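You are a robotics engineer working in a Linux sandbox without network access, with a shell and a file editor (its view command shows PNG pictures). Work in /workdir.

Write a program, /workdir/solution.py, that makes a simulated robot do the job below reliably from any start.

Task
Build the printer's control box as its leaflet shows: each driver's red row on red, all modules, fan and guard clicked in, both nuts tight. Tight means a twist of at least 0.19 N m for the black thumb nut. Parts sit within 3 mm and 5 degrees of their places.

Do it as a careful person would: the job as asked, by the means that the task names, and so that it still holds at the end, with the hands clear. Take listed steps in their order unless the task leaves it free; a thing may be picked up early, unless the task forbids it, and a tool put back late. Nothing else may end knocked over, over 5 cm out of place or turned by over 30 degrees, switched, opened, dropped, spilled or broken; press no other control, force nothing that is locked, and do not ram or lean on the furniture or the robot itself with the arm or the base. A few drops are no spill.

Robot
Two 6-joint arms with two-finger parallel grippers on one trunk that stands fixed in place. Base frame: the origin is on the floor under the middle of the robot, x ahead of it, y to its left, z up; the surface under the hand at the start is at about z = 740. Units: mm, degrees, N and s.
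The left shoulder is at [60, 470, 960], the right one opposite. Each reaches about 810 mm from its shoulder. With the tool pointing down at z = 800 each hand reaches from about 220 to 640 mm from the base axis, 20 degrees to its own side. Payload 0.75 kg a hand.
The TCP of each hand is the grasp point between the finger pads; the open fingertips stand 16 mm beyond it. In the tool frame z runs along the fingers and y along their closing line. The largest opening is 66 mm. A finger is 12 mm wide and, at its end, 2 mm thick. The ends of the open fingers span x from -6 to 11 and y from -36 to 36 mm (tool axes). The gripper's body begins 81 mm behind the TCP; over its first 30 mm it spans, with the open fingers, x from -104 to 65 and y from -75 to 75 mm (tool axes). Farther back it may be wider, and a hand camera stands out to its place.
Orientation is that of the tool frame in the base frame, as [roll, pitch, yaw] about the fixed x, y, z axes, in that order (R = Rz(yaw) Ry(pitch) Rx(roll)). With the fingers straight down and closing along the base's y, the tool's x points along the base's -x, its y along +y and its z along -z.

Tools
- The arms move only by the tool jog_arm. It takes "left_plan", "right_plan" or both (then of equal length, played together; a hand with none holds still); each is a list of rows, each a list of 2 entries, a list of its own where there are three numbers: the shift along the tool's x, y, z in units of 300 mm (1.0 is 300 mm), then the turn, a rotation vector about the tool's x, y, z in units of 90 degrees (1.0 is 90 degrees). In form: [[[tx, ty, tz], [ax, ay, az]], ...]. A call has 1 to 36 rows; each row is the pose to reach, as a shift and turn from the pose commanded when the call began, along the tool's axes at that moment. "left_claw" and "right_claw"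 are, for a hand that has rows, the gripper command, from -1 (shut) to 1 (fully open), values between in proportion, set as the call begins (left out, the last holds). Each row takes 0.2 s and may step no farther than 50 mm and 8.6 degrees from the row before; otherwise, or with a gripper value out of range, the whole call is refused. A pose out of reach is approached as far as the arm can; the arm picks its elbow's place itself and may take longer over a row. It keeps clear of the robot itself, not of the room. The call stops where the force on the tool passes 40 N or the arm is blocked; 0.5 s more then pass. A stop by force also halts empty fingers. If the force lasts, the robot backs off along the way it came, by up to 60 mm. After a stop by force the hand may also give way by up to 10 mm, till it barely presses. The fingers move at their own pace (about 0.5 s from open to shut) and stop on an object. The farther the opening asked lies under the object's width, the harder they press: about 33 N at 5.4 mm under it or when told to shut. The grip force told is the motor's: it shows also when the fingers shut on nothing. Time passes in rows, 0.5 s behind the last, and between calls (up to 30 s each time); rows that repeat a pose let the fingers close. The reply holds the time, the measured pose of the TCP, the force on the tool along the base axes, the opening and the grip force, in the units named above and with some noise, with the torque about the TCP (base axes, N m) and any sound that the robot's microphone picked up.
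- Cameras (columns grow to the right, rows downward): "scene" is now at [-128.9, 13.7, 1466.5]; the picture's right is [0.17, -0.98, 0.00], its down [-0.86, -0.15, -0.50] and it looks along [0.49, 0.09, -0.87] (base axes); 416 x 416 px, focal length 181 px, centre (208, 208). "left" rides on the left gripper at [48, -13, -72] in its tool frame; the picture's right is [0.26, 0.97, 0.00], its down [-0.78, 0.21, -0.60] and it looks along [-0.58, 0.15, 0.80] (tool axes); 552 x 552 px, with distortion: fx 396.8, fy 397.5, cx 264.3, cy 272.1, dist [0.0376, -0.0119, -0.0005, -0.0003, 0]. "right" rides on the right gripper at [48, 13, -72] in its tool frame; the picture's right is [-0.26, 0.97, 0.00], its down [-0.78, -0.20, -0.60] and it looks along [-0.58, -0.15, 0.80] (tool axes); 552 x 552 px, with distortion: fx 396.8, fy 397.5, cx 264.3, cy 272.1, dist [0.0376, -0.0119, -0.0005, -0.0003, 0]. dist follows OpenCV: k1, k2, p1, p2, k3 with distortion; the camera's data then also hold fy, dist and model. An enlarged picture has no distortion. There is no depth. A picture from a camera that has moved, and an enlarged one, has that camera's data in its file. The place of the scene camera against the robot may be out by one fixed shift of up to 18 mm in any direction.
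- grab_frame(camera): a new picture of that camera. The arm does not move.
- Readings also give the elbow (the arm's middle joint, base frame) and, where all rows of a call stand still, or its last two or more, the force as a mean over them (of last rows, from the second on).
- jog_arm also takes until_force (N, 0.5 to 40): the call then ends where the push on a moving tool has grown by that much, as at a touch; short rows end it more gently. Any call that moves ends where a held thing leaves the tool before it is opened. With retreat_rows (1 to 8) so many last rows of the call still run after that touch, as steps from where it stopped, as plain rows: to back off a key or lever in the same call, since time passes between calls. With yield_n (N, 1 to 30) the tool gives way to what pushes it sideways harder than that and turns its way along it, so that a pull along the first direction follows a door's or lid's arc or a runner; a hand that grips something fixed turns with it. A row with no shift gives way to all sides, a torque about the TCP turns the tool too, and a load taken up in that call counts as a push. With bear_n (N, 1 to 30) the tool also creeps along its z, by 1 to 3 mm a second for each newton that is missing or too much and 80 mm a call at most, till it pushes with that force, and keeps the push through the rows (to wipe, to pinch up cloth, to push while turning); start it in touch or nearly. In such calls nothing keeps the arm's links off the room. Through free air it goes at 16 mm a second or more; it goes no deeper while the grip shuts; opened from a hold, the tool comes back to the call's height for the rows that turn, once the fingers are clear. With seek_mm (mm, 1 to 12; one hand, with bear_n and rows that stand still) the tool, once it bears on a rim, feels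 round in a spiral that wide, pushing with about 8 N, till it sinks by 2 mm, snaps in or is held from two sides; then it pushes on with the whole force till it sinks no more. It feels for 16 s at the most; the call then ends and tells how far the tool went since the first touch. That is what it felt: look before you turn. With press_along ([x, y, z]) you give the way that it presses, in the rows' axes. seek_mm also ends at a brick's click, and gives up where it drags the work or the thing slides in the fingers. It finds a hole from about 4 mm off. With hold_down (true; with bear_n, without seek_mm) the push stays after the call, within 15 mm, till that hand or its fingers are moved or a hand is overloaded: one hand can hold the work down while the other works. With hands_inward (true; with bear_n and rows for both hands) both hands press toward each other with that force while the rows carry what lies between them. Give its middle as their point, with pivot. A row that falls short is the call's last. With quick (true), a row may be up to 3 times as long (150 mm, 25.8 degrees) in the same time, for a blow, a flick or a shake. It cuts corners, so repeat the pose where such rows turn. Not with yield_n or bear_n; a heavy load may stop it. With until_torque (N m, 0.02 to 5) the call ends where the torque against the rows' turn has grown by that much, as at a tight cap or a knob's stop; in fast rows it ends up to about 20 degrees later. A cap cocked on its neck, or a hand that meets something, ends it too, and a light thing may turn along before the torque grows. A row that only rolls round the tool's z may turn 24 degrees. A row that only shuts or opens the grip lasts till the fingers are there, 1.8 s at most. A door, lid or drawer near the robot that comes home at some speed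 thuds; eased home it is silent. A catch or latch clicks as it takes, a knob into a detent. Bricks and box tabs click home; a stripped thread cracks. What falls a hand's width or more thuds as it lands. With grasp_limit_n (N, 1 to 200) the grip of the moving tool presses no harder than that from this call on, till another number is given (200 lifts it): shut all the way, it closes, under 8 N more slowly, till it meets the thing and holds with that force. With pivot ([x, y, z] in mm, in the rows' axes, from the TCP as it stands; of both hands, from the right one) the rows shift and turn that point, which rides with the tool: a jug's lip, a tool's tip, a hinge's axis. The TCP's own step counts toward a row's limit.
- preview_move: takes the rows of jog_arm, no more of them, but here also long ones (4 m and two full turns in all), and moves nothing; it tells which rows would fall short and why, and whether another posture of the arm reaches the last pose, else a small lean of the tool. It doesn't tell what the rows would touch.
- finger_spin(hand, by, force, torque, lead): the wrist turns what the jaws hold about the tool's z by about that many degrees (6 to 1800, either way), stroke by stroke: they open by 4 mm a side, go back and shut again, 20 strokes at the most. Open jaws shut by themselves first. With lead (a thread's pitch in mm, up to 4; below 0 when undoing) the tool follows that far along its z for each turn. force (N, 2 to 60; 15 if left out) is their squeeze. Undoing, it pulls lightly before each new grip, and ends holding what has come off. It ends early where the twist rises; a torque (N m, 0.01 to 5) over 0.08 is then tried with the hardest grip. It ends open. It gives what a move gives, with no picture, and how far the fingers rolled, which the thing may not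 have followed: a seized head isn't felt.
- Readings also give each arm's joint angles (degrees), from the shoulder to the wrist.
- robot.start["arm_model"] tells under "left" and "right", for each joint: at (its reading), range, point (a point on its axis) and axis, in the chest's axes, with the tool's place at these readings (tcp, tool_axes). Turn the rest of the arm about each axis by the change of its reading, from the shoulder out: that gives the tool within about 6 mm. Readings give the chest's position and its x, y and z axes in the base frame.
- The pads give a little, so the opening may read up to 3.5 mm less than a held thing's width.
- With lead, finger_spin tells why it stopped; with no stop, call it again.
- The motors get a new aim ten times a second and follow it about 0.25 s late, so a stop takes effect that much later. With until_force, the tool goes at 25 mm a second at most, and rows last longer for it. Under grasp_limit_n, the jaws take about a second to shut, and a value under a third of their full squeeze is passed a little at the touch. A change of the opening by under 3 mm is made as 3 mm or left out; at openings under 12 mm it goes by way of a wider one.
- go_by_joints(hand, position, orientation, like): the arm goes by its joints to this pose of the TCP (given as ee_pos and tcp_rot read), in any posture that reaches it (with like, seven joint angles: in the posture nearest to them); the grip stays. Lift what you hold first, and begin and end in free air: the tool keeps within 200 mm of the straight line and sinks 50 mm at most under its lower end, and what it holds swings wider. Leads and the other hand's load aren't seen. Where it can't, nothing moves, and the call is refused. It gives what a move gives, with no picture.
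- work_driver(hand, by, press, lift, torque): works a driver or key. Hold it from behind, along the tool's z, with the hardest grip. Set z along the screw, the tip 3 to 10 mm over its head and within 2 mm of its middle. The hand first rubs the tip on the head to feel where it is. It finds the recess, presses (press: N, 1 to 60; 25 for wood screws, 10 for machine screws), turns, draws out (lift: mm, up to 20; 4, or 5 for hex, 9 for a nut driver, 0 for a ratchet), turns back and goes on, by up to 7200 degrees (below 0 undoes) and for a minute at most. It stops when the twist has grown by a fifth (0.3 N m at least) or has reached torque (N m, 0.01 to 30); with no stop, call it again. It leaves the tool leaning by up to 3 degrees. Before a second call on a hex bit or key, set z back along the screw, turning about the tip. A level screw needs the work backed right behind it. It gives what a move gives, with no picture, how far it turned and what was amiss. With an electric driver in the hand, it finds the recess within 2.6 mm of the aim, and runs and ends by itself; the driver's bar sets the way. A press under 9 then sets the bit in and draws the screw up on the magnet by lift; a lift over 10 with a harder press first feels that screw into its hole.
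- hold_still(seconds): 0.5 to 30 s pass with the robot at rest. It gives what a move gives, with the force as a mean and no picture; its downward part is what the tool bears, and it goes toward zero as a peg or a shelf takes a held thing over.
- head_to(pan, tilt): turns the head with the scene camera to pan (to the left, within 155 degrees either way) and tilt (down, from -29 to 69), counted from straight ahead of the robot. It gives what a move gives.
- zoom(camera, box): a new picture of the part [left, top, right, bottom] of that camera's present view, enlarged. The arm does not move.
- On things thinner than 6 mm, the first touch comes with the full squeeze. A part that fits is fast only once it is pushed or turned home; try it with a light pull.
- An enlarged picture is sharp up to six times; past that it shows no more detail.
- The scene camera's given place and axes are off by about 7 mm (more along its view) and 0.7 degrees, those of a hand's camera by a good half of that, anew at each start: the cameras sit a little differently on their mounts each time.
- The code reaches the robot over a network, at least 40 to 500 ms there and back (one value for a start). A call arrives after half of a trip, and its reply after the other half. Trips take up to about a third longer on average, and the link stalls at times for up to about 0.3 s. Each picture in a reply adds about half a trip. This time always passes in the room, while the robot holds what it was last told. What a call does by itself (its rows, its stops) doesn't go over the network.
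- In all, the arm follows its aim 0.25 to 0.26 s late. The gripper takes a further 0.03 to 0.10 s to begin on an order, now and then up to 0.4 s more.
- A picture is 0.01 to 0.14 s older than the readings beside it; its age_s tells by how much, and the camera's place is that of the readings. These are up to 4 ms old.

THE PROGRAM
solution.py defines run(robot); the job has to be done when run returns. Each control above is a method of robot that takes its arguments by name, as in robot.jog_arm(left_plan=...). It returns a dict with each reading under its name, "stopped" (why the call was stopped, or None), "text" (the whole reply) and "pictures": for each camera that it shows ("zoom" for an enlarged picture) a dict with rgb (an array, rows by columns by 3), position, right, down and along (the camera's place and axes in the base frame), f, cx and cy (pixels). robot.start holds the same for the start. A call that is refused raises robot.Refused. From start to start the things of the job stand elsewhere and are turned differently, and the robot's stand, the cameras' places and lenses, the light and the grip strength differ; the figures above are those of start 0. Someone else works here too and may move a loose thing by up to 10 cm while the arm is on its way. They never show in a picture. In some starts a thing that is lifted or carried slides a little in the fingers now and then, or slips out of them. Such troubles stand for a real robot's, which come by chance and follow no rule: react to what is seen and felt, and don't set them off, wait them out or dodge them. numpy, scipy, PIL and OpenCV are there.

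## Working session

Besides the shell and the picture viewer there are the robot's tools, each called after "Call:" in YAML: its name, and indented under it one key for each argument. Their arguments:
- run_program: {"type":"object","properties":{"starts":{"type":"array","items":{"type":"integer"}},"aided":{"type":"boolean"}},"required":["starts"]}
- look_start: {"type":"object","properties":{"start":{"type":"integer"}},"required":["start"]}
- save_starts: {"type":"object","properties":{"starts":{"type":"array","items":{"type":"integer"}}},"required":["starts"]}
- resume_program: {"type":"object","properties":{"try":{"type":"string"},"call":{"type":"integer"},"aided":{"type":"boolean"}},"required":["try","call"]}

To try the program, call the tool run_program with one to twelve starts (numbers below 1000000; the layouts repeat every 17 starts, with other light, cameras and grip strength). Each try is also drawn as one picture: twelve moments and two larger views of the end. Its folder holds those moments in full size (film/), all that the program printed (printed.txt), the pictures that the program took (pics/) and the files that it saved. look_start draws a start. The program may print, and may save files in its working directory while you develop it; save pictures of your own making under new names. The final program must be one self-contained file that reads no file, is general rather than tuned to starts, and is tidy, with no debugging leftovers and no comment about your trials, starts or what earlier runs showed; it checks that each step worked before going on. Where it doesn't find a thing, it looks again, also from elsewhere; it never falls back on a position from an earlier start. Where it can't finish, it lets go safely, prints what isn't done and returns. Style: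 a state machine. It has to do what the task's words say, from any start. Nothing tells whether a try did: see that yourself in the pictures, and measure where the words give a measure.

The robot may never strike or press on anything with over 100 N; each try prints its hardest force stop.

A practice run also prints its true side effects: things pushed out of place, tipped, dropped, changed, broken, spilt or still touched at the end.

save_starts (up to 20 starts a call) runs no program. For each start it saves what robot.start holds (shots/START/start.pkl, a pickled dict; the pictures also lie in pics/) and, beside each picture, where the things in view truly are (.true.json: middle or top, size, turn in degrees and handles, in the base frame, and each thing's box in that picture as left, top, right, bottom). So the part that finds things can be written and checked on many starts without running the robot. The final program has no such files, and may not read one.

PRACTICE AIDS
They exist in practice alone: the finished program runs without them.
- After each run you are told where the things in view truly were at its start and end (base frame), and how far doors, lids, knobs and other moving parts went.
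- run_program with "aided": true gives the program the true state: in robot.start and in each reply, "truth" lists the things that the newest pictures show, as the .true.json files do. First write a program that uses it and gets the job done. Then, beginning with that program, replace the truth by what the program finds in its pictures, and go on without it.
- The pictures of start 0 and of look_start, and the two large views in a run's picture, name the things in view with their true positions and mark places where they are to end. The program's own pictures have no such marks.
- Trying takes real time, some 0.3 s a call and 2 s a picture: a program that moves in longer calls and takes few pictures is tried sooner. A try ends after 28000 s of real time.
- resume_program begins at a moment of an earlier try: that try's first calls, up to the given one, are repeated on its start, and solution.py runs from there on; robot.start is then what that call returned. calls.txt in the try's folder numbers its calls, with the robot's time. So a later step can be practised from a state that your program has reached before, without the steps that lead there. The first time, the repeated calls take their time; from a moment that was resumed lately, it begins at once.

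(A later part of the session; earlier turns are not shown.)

```bash
cd /workdir; ls; wc -l src/*.py; cat B; cat hooks.py
```

```text
B
L
S
dev.py
fit0.pkl
found.pkl
hooks.py
k1.py
k2.py
k3.py
k4.py
k5.py
k6.py
k7.py
k9.py
lib0.py
m1.py
m2.py
m3.py
m4.py
m5.py
meas.py
mont.py
old_i_job.py
ortho.py
par.json
pics
pk.py
plot.py
pmodels.py
runs
s1.py
s2.py
shots
solution.py
src
start0
sub.py
t1.py
t2.py
t3.py
t4.py
t5.py
tab.py
vs.py
x1.py
x2.py
x3.py
x4.py
x5.py
x5_base.py
x6.py
x7.py
x8.py
x9.py
   86 src/a_geom.py
  115 src/b_shape.py
  139 src/c_models.py
  268 src/d_vision.py
   75 src/e_fingers.py
  268 src/f_arm.py
   64 src/g_survey.py
   74 src/h_things.py
  194 src/i_bench.py
  224 src/j_job.py
 1507 total
#!/bin/bash
# B RUN CALL [extra python]  -> resume build ; B -> fresh build
cd /workdir
if [ -z "$1" ] || [ "$1" = "-" ]; then (cat src/*.py hooks.py; echo "$2"; echo "def run(robot):
    job=JOB[0]=Job(Counting(robot)); drive(job,job.begin,globals().get('UNTIL'))") > solution.py
else (cat src/*.py hooks.py; echo "RESUME=('$(basename $(ls -d runs/$1*|tail -1))',$2)"; echo "$3"; cat x9.py) > solution.py; fi
python -c "import solution" && rm -f log.txt

# ======== development hooks (not part of the final program)
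import pickle,io,os,sys,time
np.set_printoptions(precision=2,suppress=True,linewidth=200)
SHOTS=[]; CALLS=[0]; TRUTH=[]; JOB=[None]; FOCUS=[]
_LOG=open('log.txt','w',buffering=1)
def log(*a): print(*a,file=_LOG)
class Counting:
    def __init__(s,r): s.__dict__['r']=r
    def __getattr__(s,k):
        v=getattr(s.r,k)
        if k in('start','Refused') or not callable(v): return v
        def f(**a):
            CALLS[0]+=1; r=v(**a)
            extra=[l for l in r['text'].split('\n') if not l.startswith(('time_s','left_','right_','chest','head pan','left joints','right joints','stops so far'))]
            if k!='zoom' and extra: log('   <%d %s>'%(CALLS[0],k),' | '.join(extra)[:700])
            if 'truth' in r: TRUTH[:]=r['truth']
            return r
        return f
def draw(pic,things,im=None,col=(0,255,255)):
    if im is None: im=pic.rgb.copy(); im[pic.clear==0,2]|=48
    try:
        P=visible_edges(pic,things,4)[0]
        for u in pic.project(things[0][1],P): im[int(round(u[1])),int(round(u[0]))]=col
    except Exception as e: pass
    return im
def keep(im,text=''):
    im=np.ascontiguousarray(im); cv2.putText(im,'%d c%d %s'%(len(SHOTS),CALLS[0],text),(3,14),0,.5,(255,255,0),1)
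    cv2.imwrite('v%03d.jpg'%len(SHOTS),im[...,::-1],[1,93]); SHOTS.append(1); return len(SHOTS)-1
_locate=locate
def locate(pic,things,doubt,spread,*a,**k):
    t0=time.time(); T,s=_locate(pic,things,doubt,spread,*a,**k); t0=time.time()-t0
    n=keep(draw(pic,[(things[0][0],T)]+list(things[1:])),'%.2f'%s)
    log('   v%d c%d %s doubt %g share %.2f moved'%(n,CALLS[0],sys._getframe(1).f_code.co_name,doubt,s),between(things[0][1],T),'%.1fs'%t0)
    return T,s
def _wrap(name):
    f=getattr(Arm,name)
    def g(s,*a,**k):
        try: return f(s,*a,**k)
        finally:
            held=[t for t in JOB[0].things if t.base is s] if JOB[0] else []
            x=''
            if name=='move': x='err %s'%between(a[-1],s.tool)
            elif name=='close_in': FOCUS[:]=a; x='miss %s askew %s'%(s.miss(*a),between(a[0],s.tool)[3:])
            elif a: x=str(a[0])
            if held and norm(JOB[0].proud())<80: x+=' proud %s'%JOB[0].proud()
            if name=='roll': x+=' q %.1f twist %.2f'%(s.q[5],s.twist)
            log(' c%d %s %s %s F%s gap %.1f/%.0f'%(CALLS[0],s.name[0],name,x,np.round(s.force,0),s.gap,s.reply[s.name+'_grip_force']))
    setattr(Arm,name,g)
for _n in ('wiggle','move','slide','roll','close_in','rest','claw'): _wrap(_n)
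_GL={}
def _globals():
    if not _GL:
        for k,m in enumerate(MODULES): _GL['m%d'%k]=m
        _GL['DRIVER']=DRIVER
        for k,v in list(globals().items()):
            if isinstance(v,type) and v.__module__==__name__: _GL['c'+k]=v
    return _GL
def save_state(job,name):
    class P(pickle.Pickler):
        def persistent_id(s,o):
            if isinstance(o,Counting): return 'robot'
            for k,v in _globals().items():
                if o is v: return k
    with open('state_%d.pkl'%CALLS[0],'wb') as f: P(f).dump((job,CALLS[0]))
    log('== state',name,'at call',CALLS[0])
def load_state(path,robot):
    class U(pickle.Unpickler):
        def persistent_load(s,k): return robot if k=='robot' else _globals()[k]
    job,CALLS[0]=U(open(path,'rb')).load(); JOB[0]=job; return job

def drive(job,state,until=None):
    while state:
        n=state.__name__
        if n in('choose','offer','approach','screw'): job._next=n; save_state(job,n)
        log('--',n,getattr(getattr(job,'part',None),'name',''), 'tilt %.0f'%(180-tilt_of(job.grip)) if n=='approach' else '')
        if until and until(job,n): return
        state=state()
```

```bash
cd /workdir; cat src/j_job.py
```

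```text
# ---------------------------------------------------------------- the job: each state returns the next one

STROKE, TIGHT = 150.0, 0.36


class Job(Bench):

    def begin(self):
        for arm in self.arms:
            arm.call('go_by_joints', hand=arm.name, position=[220, 520 * arm.side, 1080], orientation=[180, 0, 180])
        self.robot.head_to(pan=0, tilt=48)
        self.survey([self.hood, self.holder, self.plate, self.board, self.strip, self.fan, self.guard, *self.nuts])
        self.calibrate()
        return self.choose

    def choose(self):
        """Take up the leaflet's next part, and settle how to handle it."""
        part = self.part = next((part for part in self.parts if not part.fitted), None)
        if part is None:
            return self.finish
        self.place = part.place
        way = self.plan(part, self.place, 0 if part in self.nuts else 54)
        if way is None:
            self.place = Place(self.hood, (48, -42, HOOD_ROOF), 0, part.place.turns)
            way = self.plan(part, self.place)
        if way is None:
            raise Trouble(f'the {part.name} is out of reach')
        self.arm, self.grip, self.turn = way
        self.misses = 0
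        self.park(self.right if self.arm is self.left else self.left)
        return self.preview if part in (self.board, self.hood) else self.approach

    def preview(self):
        """Measure the seat of a big part now, since the part will hide it."""
        arm, home = self.arm, self.board if self.board.fitted else self.plate
        self.travel(arm, raised(self.place.pose @ self.grip, 100), claw=66)
        if not self.look(arm.picture(), home, 10):
            raise Trouble(f'the {home.name} is not where it was')
        return self.approach

    def approach(self):
        """Bring the open fingers over the part."""
        arm, part = self.arm, self.part
        sight = part if part.base in (None, self.rest) else part.base
        depth = part.top - part.floor
        self.travel(arm, arm.vantage(raised(part.pose @ self.grip, depth), part.pose[:3, 3]), claw=part.opening)
        self.missing = sight
        if not self.look(arm.picture(), sight, 15):
            return self.search
        arm.hover(raised(part.pose @ self.grip, depth - 8))
        return self.grasp if self.look(arm.picture(), sight, 3) else self.search

    def search(self):
        """Look again, with the head camera, for what is not where it was."""
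        for arm in self.arms:
            self.park(arm)
        self.survey([self.missing])
        return self.choose

    def grasp(self):
        arm, part = self.arm, self.part
        target, depth = part.pose @ self.grip, part.top - part.floor
        for height, side in ((depth + 3, 9), (depth / 2, 4), (0, 0)):
            arm.slide(arm.miss(raised(arm.slant(target, side), height - side), TIP))
        arm.claw(0)
        if abs(arm.gap + 1 - part.width) > 3:
            raise Trouble(f'the fingers did not close on the {part.name}')
        held = inv(arm.tool) @ part.pose
        part.put(arm, shift(y=-apply(held, (*part.centre, part.floor))[1]) @ held)
        part.gripped, part.likeness = part.local, 0.0
        arm.move(raised(arm.tool, 25), pace=8)
        if not self.look_in_hand(arm.picture(), part):
            raise Trouble(f'the {part.name} is not in the fingers')
        return self.carry

    def target(self):
        """The tool's pose that has the held part just over where it first meets its seat."""
        return raised(self.place.pose @ spin(self.turn), self.place.entry - 0.3) @ inv(self.part.local)

    def point(self):
        """Where the held part meets its seat, in the tool frame."""
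        return apply(self.part.local, (0, 0, -self.place.entry * (self.part in self.modules)))

    def proud(self):
        """How far the part is from its seat, in the seat's axes."""
        return (inv(self.place.pose) @ self.part.pose)[:3, 3]

    def check(self, doubt):
        """Measure the held part, and its seat unless the part hides that."""
        pic = self.arm.picture()
        if not self.look_in_hand(pic, self.part):
            raise Trouble(f'the {self.part.name} is not in the fingers')
        if doubt and self.part not in (self.board, self.hood) and apply(inv(self.arm.tool), self.place.pose[:3, 3])[0] < 35 and not self.look(pic, self.place.home, doubt):
            raise Trouble(f'the {self.place.home.name} is not where it was')

    def carry(self):
        self.travel(self.arm, self.arm.vantage(self.target(), (self.place.pose + self.place.home.pose)[:3, 3] / 2))
        self.check(10)
        return self.offer

    def offer(self):
        """Line the part up over its seat."""
        arm = self.arm
        arm.hover(self.target())
        self.check(2)
        miss = arm.close_in(self.target(), self.point())
        if not self.place.entry:
            return self.lower
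        if miss > 1.3 + 0.1 * self.misses:
            return self.back_off
        if self.part in self.nuts:
            return self.screw
        return self.press if self.part in (*self.modules, self.fan, self.guard) else self.enter

    def back_off(self):
        self.misses += 1
        if self.misses > 6:
            raise Trouble(f'the {self.part.name} does not go in')
        self.arm.rest()
        self.arm.move(raised(self.arm.tool, max(self.place.entry - self.proud()[2], 0) + 18), pace=8)
        return self.offer

    def enter(self):
        """Stir the part under a light push till its holes drop over the studs."""
        self.arm.slide(-1.0 * UP)
        for _ in range(2):
            self.arm.wiggle(3.5, self.point(), 1.1, 0.4)
            if self.proud()[2] < self.place.entry - 3:
                break
        self.check(0)
        return self.lower if self.proud()[2] < self.place.entry - 2.3 and np.abs(self.proud()[:2]).max() < 2 else self.back_off

    def lower(self):
        arm, part = self.arm, self.part
        while self.proud()[2] > 2.5:
            before = self.proud()[2]
            arm.slide(-min(before - 0.5, 14) * UP, 4)
            if before - self.proud()[2] < 0.5 and arm.force[2] > 9:
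                return self.back_off
        if part is self.board:
            return self.pull
        arm.slide(-2.5 * UP)
        return self.release

    def press(self):
        """Stir the part into its socket, under a growing push, till it snaps home."""
        arm = self.arm
        arm.clicks = 0
        arm.slide(-1.5 * UP)
        for force in (7, 10, 14, 18, 22, 26, 30):
            arm.wiggle(force, self.point(), 1.2, 0.6)
            if arm.clicks:
                return self.release
            if np.abs(self.proud()[:2]).max() > 2.2:
                break
        return self.back_off

    def pull(self):
        """Pull the plate, by the board on its studs, to where both hands reach all of it."""
        arm = self.arm
        self.plate.found_at(self.board.pose @ inv(self.place.seat))
        arm.move(shift(*(self.site() - self.plate.pose)[:2, 3]) @ arm.tool, pace=10, free=False)
        self.plate.found_at(self.board.pose @ inv(self.place.seat))
        return self.release

    def screw(self):
        """Settle the nut on the tip of its stud."""
        self.arm.slide(-1.0 * UP)
        self.arm.wiggle(4, self.point(), 1.1, 0.4)
        self.turned = 0.0
        return self.spin_down if np.abs(self.proud()[:2]).max() < 2 else self.back_off

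    def spin_down(self):
        """Turn the nut as far as the wrist goes, and tighten it once it meets the roof."""
        arm = self.arm
        before = arm.q[5]
        free = arm.roll(before + STROKE, 10, until_torque=0.12)
        while not free and arm.q[5] > -STROKE - 15:
            arm.roll(2, 1.1)
            if arm.twist > TIGHT:
                return self.release
        self.turned += before - arm.q[5]
        return self.regrip

    def regrip(self):
        """Let go of the nut, turn the wrist back, and take the nut again with its middle on the wrist's axis."""
        arm, nut = self.arm, self.part
        arm.rest()
        arm.claw(nut.opening)
        nut.put(self.hood, raised(self.place.seat, max(self.place.entry - self.turned / 360, 0)))
        arm.roll(arm.q[5] - STROKE, 22)
        grip = nut.grip(yaw_of(inv(self.hood.pose) @ arm.tool @ pose(turn=tool_axes(0))), 0)
        arm.hover(raised(self.place.pose @ grip, 2.5))
        self.missing = self.hood
        if not self.look(arm.picture(), self.hood, 5):
            return self.search
        arm.close_in(raised(self.place.pose @ grip, 2.5), TIP)
        arm.claw(0)
        nut.put(arm, inv(arm.tool) @ nut.pose)
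        return self.spin_down

    def release(self):
        """Let go, and see that the part sits where it should."""
        arm, part, place = self.arm, self.part, self.place
        arm.rest()
        arm.claw(part.opening)
        if place is not part.place:
            part.put(None, part.pose)
            part.stand = (place.home.levelled() @ place.seat)[2, 3] - TABLE
            arm.move(raised(arm.tool, 45), pace=12)
            return self.choose
        part.put(place.home, place.seat)
        arm.move(raised(arm.tool, 45), pace=12)
        pic = arm.picture()
        self.look(pic, part if part in (self.board, self.hood) else place.home, 25 if part is self.board else 6)
        T, share = locate(pic, [(part.shape, part.pose)] + self.scenery(part), 2, (0.5, 0.5, 3, 1, 1, 1))
        part.fitted = True
        return self.choose

    def finish(self):
        for arm in self.arms:
            self.park(arm)
```

```bash
cd /workdir; cat src/f_arm.py src/h_things.py
```

```text
# ---------------------------------------------------------------- the arms

JOINTS = [0, 1, 3, 4, 5, 6]
REACH, HAND_LENGTH = 600.0, 200.0
TIP = np.array([TIP_X, 0.0, TIP_Z])
# How far the joints' zeros, the arm's foot and the fingers may lie from where they are read.
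DOUBTS = np.r_[1.5, 1, 1, 3, 3, 3, 6, 6, 2, 0.3, 0.3, 2, 1, 2, 0.3, 0.3, 0.3]
# The joints' springs, in N m for a degree.
SPRINGS = np.array([2.0, 6.0, 10.0, 0.8, 1.8, 0.5])


class Trouble(Exception):
    """Something went other than planned."""


def tool_axes(yaw, tilt=0.0):
    """The tool pointing down, leaning by tilt toward the compass direction yaw."""
    return rot((0, 0, yaw)) @ rot((0, -tilt, 0)) @ np.diag([-1.0, 1.0, -1.0])


class Linkage:
    """The joints of one arm, as their readings place the tool."""

    def __init__(self, model, chest):
        self.points = np.array(model['point'])[JOINTS] + chest
        self.axes = unit(np.array(model['axis'])[JOINTS])
        self.zero = np.array(model['at'])[JOINTS]
        self.low, self.high = np.array(model['range'])[JOINTS].T
        self.tool = pose(model['tcp'] + chest, Rotation.from_matrix(np.transpose(model['tool_axes'])).as_matrix())

    def chain(self, q):
        """The tool's pose, and a point on each joint's axis with the axis."""
        T, points, axes = np.eye(4), [], []
        for point, axis, R in zip(self.points, self.axes, rot(self.axes * (q - self.zero)[:, None])):
            points.append(T[:3, :3] @ point + T[:3, 3])
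            axes.append(T[:3, :3] @ axis)
            T = T @ pose(point - R @ point, R)
        return T @ self.tool, np.array(points), np.array(axes)

    def place(self, q):
        return self.chain(q)[0]

    def rates(self, q):
        """The tool's pose, and its step for a degree of each joint."""
        T, points, axes = self.chain(q)
        return T, np.vstack([np.cross(axes, T[:3, 3] - points).T * np.pi / 180, axes.T])

    def solve(self, target, q):
        for _ in range(30):
            T, J = self.rates(q)
            miss = between(T, target)
            if norm(miss) < 0.005:
                break
            step = np.linalg.solve(J.T @ J + 1e-3 * np.eye(6), J.T @ miss)
            q = q + step * min(1.0, 25 / np.abs(step).max())
        return q


class Arm:
    """One arm with its camera.  Poses are those of the true tool, as far as the calibration knows it."""

    def __init__(self, robot, name):
        self.robot, self.name, self.side = robot, name, 1 if name == 'left' else -1
        self.linkage = Linkage(robot.start['arm_model'][name], np.array(robot.start['chest position']))
        self.shoulder = self.linkage.points[1]
        self.errors, self.mount, self.clicks = np.zeros(len(DOUBTS)), MOUNTS[name], 0
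        self.read(robot.start)
        self.aim = self.linkage.place(self.q)

    def read(self, reply):
        name = self.name
        reading = pose(reply[name + '_ee_pos'], Rotation.from_euler('xyz', reply[name + '_tcp_rot'], degrees=True).as_matrix())
        self.q = self.linkage.solve(reading, np.array(reply[name + '_joint angles'])[JOINTS])
        self.gap, self.force = reply[name + '_finger_gap'], np.array(reply[name + '_force'])
        self.twist, self.reply = -reading[:3, 2] @ reply[name + '_torque'], reply

    def ends(self, errors):
        """The corrections at the arm's foot and at its fingers."""
        return (nudged(pose(self.shoulder), np.r_[errors[6:11], 0]) @ pose(-self.shoulder), nudged(np.eye(4), errors[11:]))

    def true(self, q, errors):
        foot, fingers = self.ends(errors)
        return foot @ self.linkage.place(q + errors[:6]) @ fingers

    @property
    def tool(self):
        return self.true(self.q, self.errors)

    pose = tool

    def joints(self, target, near):
        foot, fingers = self.ends(self.errors)
        reading = inv(foot) @ target @ inv(fingers)
        wrist = apply(reading, (0, 0, -HAND_LENGTH)) - self.shoulder
        reading[:3, 3] -= unit(wrist) * max(norm(wrist) - REACH - 3, 0)
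        return self.linkage.solve(reading, near + self.errors[:6]) - self.errors[:6]

    def stretch(self, target):
        """The distance from the shoulder to the wrist, with the tool at the target."""
        foot, fingers = self.ends(self.errors)
        return norm(apply(inv(foot) @ target @ inv(fingers), (0, 0, -HAND_LENGTH)) - self.shoulder)

    def bearing(self, point):
        return np.degrees(np.arctan2(point[1] - self.shoulder[1], point[0] - self.shoulder[0]))

    def slack(self, q):
        """Gravity and friction keep each joint off its aim: the middle and half the width of that band."""
        T, points, axes = self.linkage.chain(q)
        elbow, hand = (np.array([points[2], apply(T, (0, 0, -160))]) - self.shoulder) @ np.cross(axes[1], UP)
        load = 0.0076 * elbow + 0.012 * hand
        low = np.array([-0.2, -0.35 - 0.3 * load, -0.75, -0.15, -0.25, -0.2])
        high = np.array([0.2, 0.3 - 0.075 * load, 0.15, 0.15, 0.25, 0.2])
        return (high + low) / 2, (high - low) / 2

    def lean(self):
        """Where each joint's aim lies in its band, from -1 to 1."""
        middle, half = self.slack(self.q)
        return np.clip((self.linkage.solve(self.aim, self.q) - self.q - middle) / half, -1, 1)

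    def anchor(self, lean):
        """Take the aim to lie at these places in the bands."""
        middle, half = self.slack(self.q)
        self.aim = self.linkage.place(self.q + middle + lean * half)

    def call(self, control, **options):
        """Use a control that leaves the aim unknown."""
        self.read(getattr(self.robot, control)(**options))
        self.anchor(0.0)
        return self.reply

    def send(self, rows, aim, **options):
        """Play rows that end at this aim."""
        self.read(self.robot.jog_arm(**{self.name + '_plan': rows}, **options))
        self.clicks += self.reply['text'].count('snap') + self.reply['text'].count('click')
        stopped = self.reply['stopped']
        self.aim = self.linkage.place(self.q) if stopped else aim
        if stopped and 'torque grew' not in stopped:
            raise Trouble(f'the {self.name} arm was {stopped}')

    def jog(self, aims, claw=None):
        """Send the aims as rows."""
        path, last = [], self.aim
        for aim in aims:
            step = between(last, aim)
            count = int(max(norm(step[:3]) / 49, norm(step[3:]) / 8.4)) + 1
            path += [nudged(last, step * (k + 1) / count) for k in range(count)]
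            last = aim
        options = {} if claw is None else {self.name + '_claw': float(np.clip(claw / 33 - 1, -1, 1))}
        for first in range(0, len(path), 36):
            steps = [inv(self.aim) @ aim for aim in path[first:first + 36]]
            self.send([[(step[:3, 3] / 300).tolist(), (rotvec(step) / 90).tolist()] for step in steps], self.aim @ steps[-1], **options)

    def claw(self, gap):
        self.jog([self.aim] * 2, gap)

    def move(self, *targets, pace=40.0, claw=None, free=True):
        """Go through the targets along straight lines, at about pace mm a row; free means that nothing is touched."""
        start, q, lean, aims = self.tool, self.q, self.lean(), []
        for target in targets:
            step, before = between(start, target), q
            count = int(1.3 * max(norm(step[:3]) / pace, norm(step[3:]) * 6 / pace)) + 2
            for share in np.arange(1, count + 1) / count:
                last, q = q, self.joints(nudged(start, step * share * share * (3 - 2 * share)), q)
                lean = np.clip(lean + (q - last) / 0.15, -1, 1)
                middle, half = self.slack(q)
                aims.append(self.linkage.place(q + middle + lean * half))
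            aims.append(aims[-1])
            start = target
        self.jog(aims, claw)
        if free:
            self.anchor(np.where((self.q - before) * lean > 0.7, lean, self.lean()))

    def slide(self, step, pace=6.0):
        """Shift the aim without a turn: joints that keep their direction then follow it exactly."""
        count = int(norm(step) / pace) + 1
        self.jog([shift(*step * min(k / count, 1)) @ self.aim for k in range(1, count + 2)])

    def slant(self, target, height):
        """A pose over the target, from which no joint has to turn back on the way down."""
        wrist = apply(target, (0, 0, -HAND_LENGTH)) - self.shoulder
        out, span = unit(wrist * (1, 1, 0)), norm(wrist)
        outside = min(0.36, 0.55 * np.sqrt(max(606 ** 2 - span ** 2, 0)) / span) if wrist[2] > 0.09 * span else -0.36
        return shift(*height * UP + min(height, 36) * (0.32 * self.side * np.cross(UP, out) + outside * out)) @ target

    def miss(self, target, point):
        return apply(target, point) - apply(self.tool, point)

    def hover(self, target):
        self.move(self.slant(target, 38), self.slant(target, 22), pace=20)

    def close_in(self, target, point):
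        """Come down the slant till a point of the tool is where the target has it.  Gives the miss sideways."""
        short = shift(*(self.slant(target, 1) - target)[:2, 3]) @ target
        for height in (11, 5, 1.8, 0):
            self.slide(self.miss(self.slant(short, height), point))
        return norm(self.miss(short, point)[:2])

    def wiggle(self, force, point, width, twist):
        """Have the joints' springs push a point of the tool straight down, while waist and wrist stir it by width mm."""
        T, J = self.linkage.rates(self.q)
        middle, half = self.slack(self.q)
        sink = J[2] + np.radians(np.cross(J[3:].T, T[:3, :3] @ point)[:, 2])
        push = between(self.aim, self.linkage.place(self.q + middle + half * (0, 1, 0, 0, 0, 0) - force * np.degrees(sink) / 1000 / SPRINGS))
        swing = half + np.r_[width / np.linalg.norm(J[:3, :5], axis=0).clip(1), twist]
        steps = []
        for k in range(1, 21):
            stir = np.array([np.sin(0.9 * k), 0, 0, 0, np.cos(0.9 * k), np.sin(1.3 * k)]) * np.clip(min((k - 2) / 8, (20 - k) / 3), 0, 1)
            steps.append(push * min(k / 3, 1) + J @ (swing * stir))
        self.jog([nudged(self.aim, step) for step in steps])

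    def roll(self, angle, pace, **options):
        """Turn the last joint alone, clockwise as seen from behind.  Tells whether it got all the way."""
        count = int(abs(angle) / pace) + 1
        rows = [[[0, 0, 0], [0, 0, angle / 90 * min(k / count, 1)]] for k in range(1, count + 3)]
        self.send(rows, self.aim @ spin(angle), **options)
        return not self.reply['stopped']

    def rest(self):
        """Take all strain out of the joints, so that the hand stays put when it lets go."""
        step = between(self.aim, self.linkage.place(self.q + self.slack(self.q)[0]))
        self.jog([nudged(self.aim, step * share) for share in (0.5, 1)])

    def shot(self):
        return self.robot.zoom(camera=self.name, box=[0, 0, 552, 552])['pictures']['zoom']

    def picture(self):
        reply = self.robot.zoom(camera=self.name, box=[0, 0, 552, 552])
        if self.name + '_ee_pos' in reply:
            self.read(reply)
        pic = Picture(reply['pictures']['zoom'], self.tool @ self.mount)
        hide_fingers(pic, self.tool, self.gap)
        return pic

    def vantage(self, target, point):
        """A pose well over the target, drawn back till the camera has the point in view."""
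        T = self.slant(target, 70)
        back = unit(T[:3, 0] * (1, 1, 0))
        return shift(*back * max(apply(inv(T), point)[0] - 10, 0) / (back @ T[:3, 0])) @ T

    def viewpoint(self, point, heading, tilt, distance):
        """The pose from which the camera has the point just ahead of the fingertips."""
        R = tool_axes(heading, tilt)
        sight = unit(np.array([TIP_X + 16, 0, TIP_Z]) - self.mount[:3, 3])
        return pose(point - R @ (self.mount[:3, 3] + distance * sight), R)


def calibrate(arms, sightings):
    """Fit the arms' errors and the things' places to the sightings: (arm, joints, thing, its pose in the tool frame)."""
    things = list(dict.fromkeys(thing for _, _, thing, _ in sightings))
    count = len(DOUBTS) * len(arms)

    def unpack(x):
        places = {thing: thing.pose @ flat(a, b, 0, yaw) for thing, (a, b, yaw) in zip(things, x[count:].reshape(-1, 3))}
        return dict(zip(arms, x[:count].reshape(len(arms), -1))), places

    def misfit(x):
        errors, places = unpack(x)
        misses = [between(places[thing], arm.true(q, errors[arm]) @ seen) / (0.5, 0.5, 0.5, 0.25, 0.25, 0.15)
                  for arm, q, thing, seen in sightings]
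        return np.r_[np.ravel(misses), x / np.r_[np.tile(DOUBTS, len(arms)), np.tile((8, 8, 2), len(things))]]

    start = np.r_[np.ravel([arm.errors for arm in arms]), np.zeros(3 * len(things))]
    errors, places = unpack(least_squares(misfit, start, loss='soft_l1', xtol=1e-3, max_nfev=10).x)
    for arm in arms:
        arm.errors = errors[arm]
    return places


# ---------------------------------------------------------------- the things on the table

FACING = range(-135, -44, 15)


class Thing:
    """A rigid thing.  Its base is the thing or the arm that carries it, or None on the table."""

    def __init__(self, name, shape, yaws=FACING, stand=0.0):
        self.name, self.shape, self.yaws, self.stand = name, shape, yaws, stand
        self.base, self.local = None, None

    def put(self, base, local):
        self.base, self.local = base, local
        return self

    @property
    def pose(self):
        return self.local if self.base is None else self.base.pose @ self.local

    @property
    def root(self):
        return self.base.root if isinstance(self.base, Thing) else self

    @property
    def offset(self):
        """The pose on the lowest thing of its stack."""
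        return np.eye(4) if self.root is self else self.base.offset @ self.local

    def found_at(self, T):
        """Move the whole stack that this thing belongs to."""
        self.root.local = T @ inv(self.offset)

    def levelled(self):
        """The pose, if the lowest thing of its stack stands squarely on the table."""
        T = self.root.pose
        return flat(T[0, 3], T[1, 3], TABLE + self.root.stand, yaw_of(T)) @ self.offset


class Place:
    """A seat on a thing.  A part first meets it when entry mm higher, and fits it with any of the turns."""

    def __init__(self, home, seat, entry=0.0, turns=(0,)):
        self.home, self.seat, self.entry, self.turns = home, shift(*seat), entry, turns

    @property
    def pose(self):
        return self.home.pose @ self.seat


class Part(Thing):
    """A thing to be fitted."""

    def hold_by(self, floor, top, width, headings, centre=(0, 0), tip=TIP):
        """The fingers take it between floor and top, leaning toward one of the headings."""
        self.floor, self.top, self.width, self.headings, self.centre, self.tip = floor, top, width, headings, centre, tip
        self.opening = min(width + 14, 66)
        return self

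    def belongs(self, *place):
        self.place, self.fitted = Place(*place), False
        return self

    def grip(self, heading, tilt):
        """The tool's pose in the part's frame."""
        R, half = tool_axes(heading, tilt), (self.top - self.floor) / 2
        beyond = (half - 5 * np.sin(np.radians(abs(tilt)))) / np.cos(np.radians(tilt))
        return pose((*self.centre, self.floor + half) + R @ (beyond * UP - self.tip), R)


def raised(T, height):
    return shift(z=height) @ T
```

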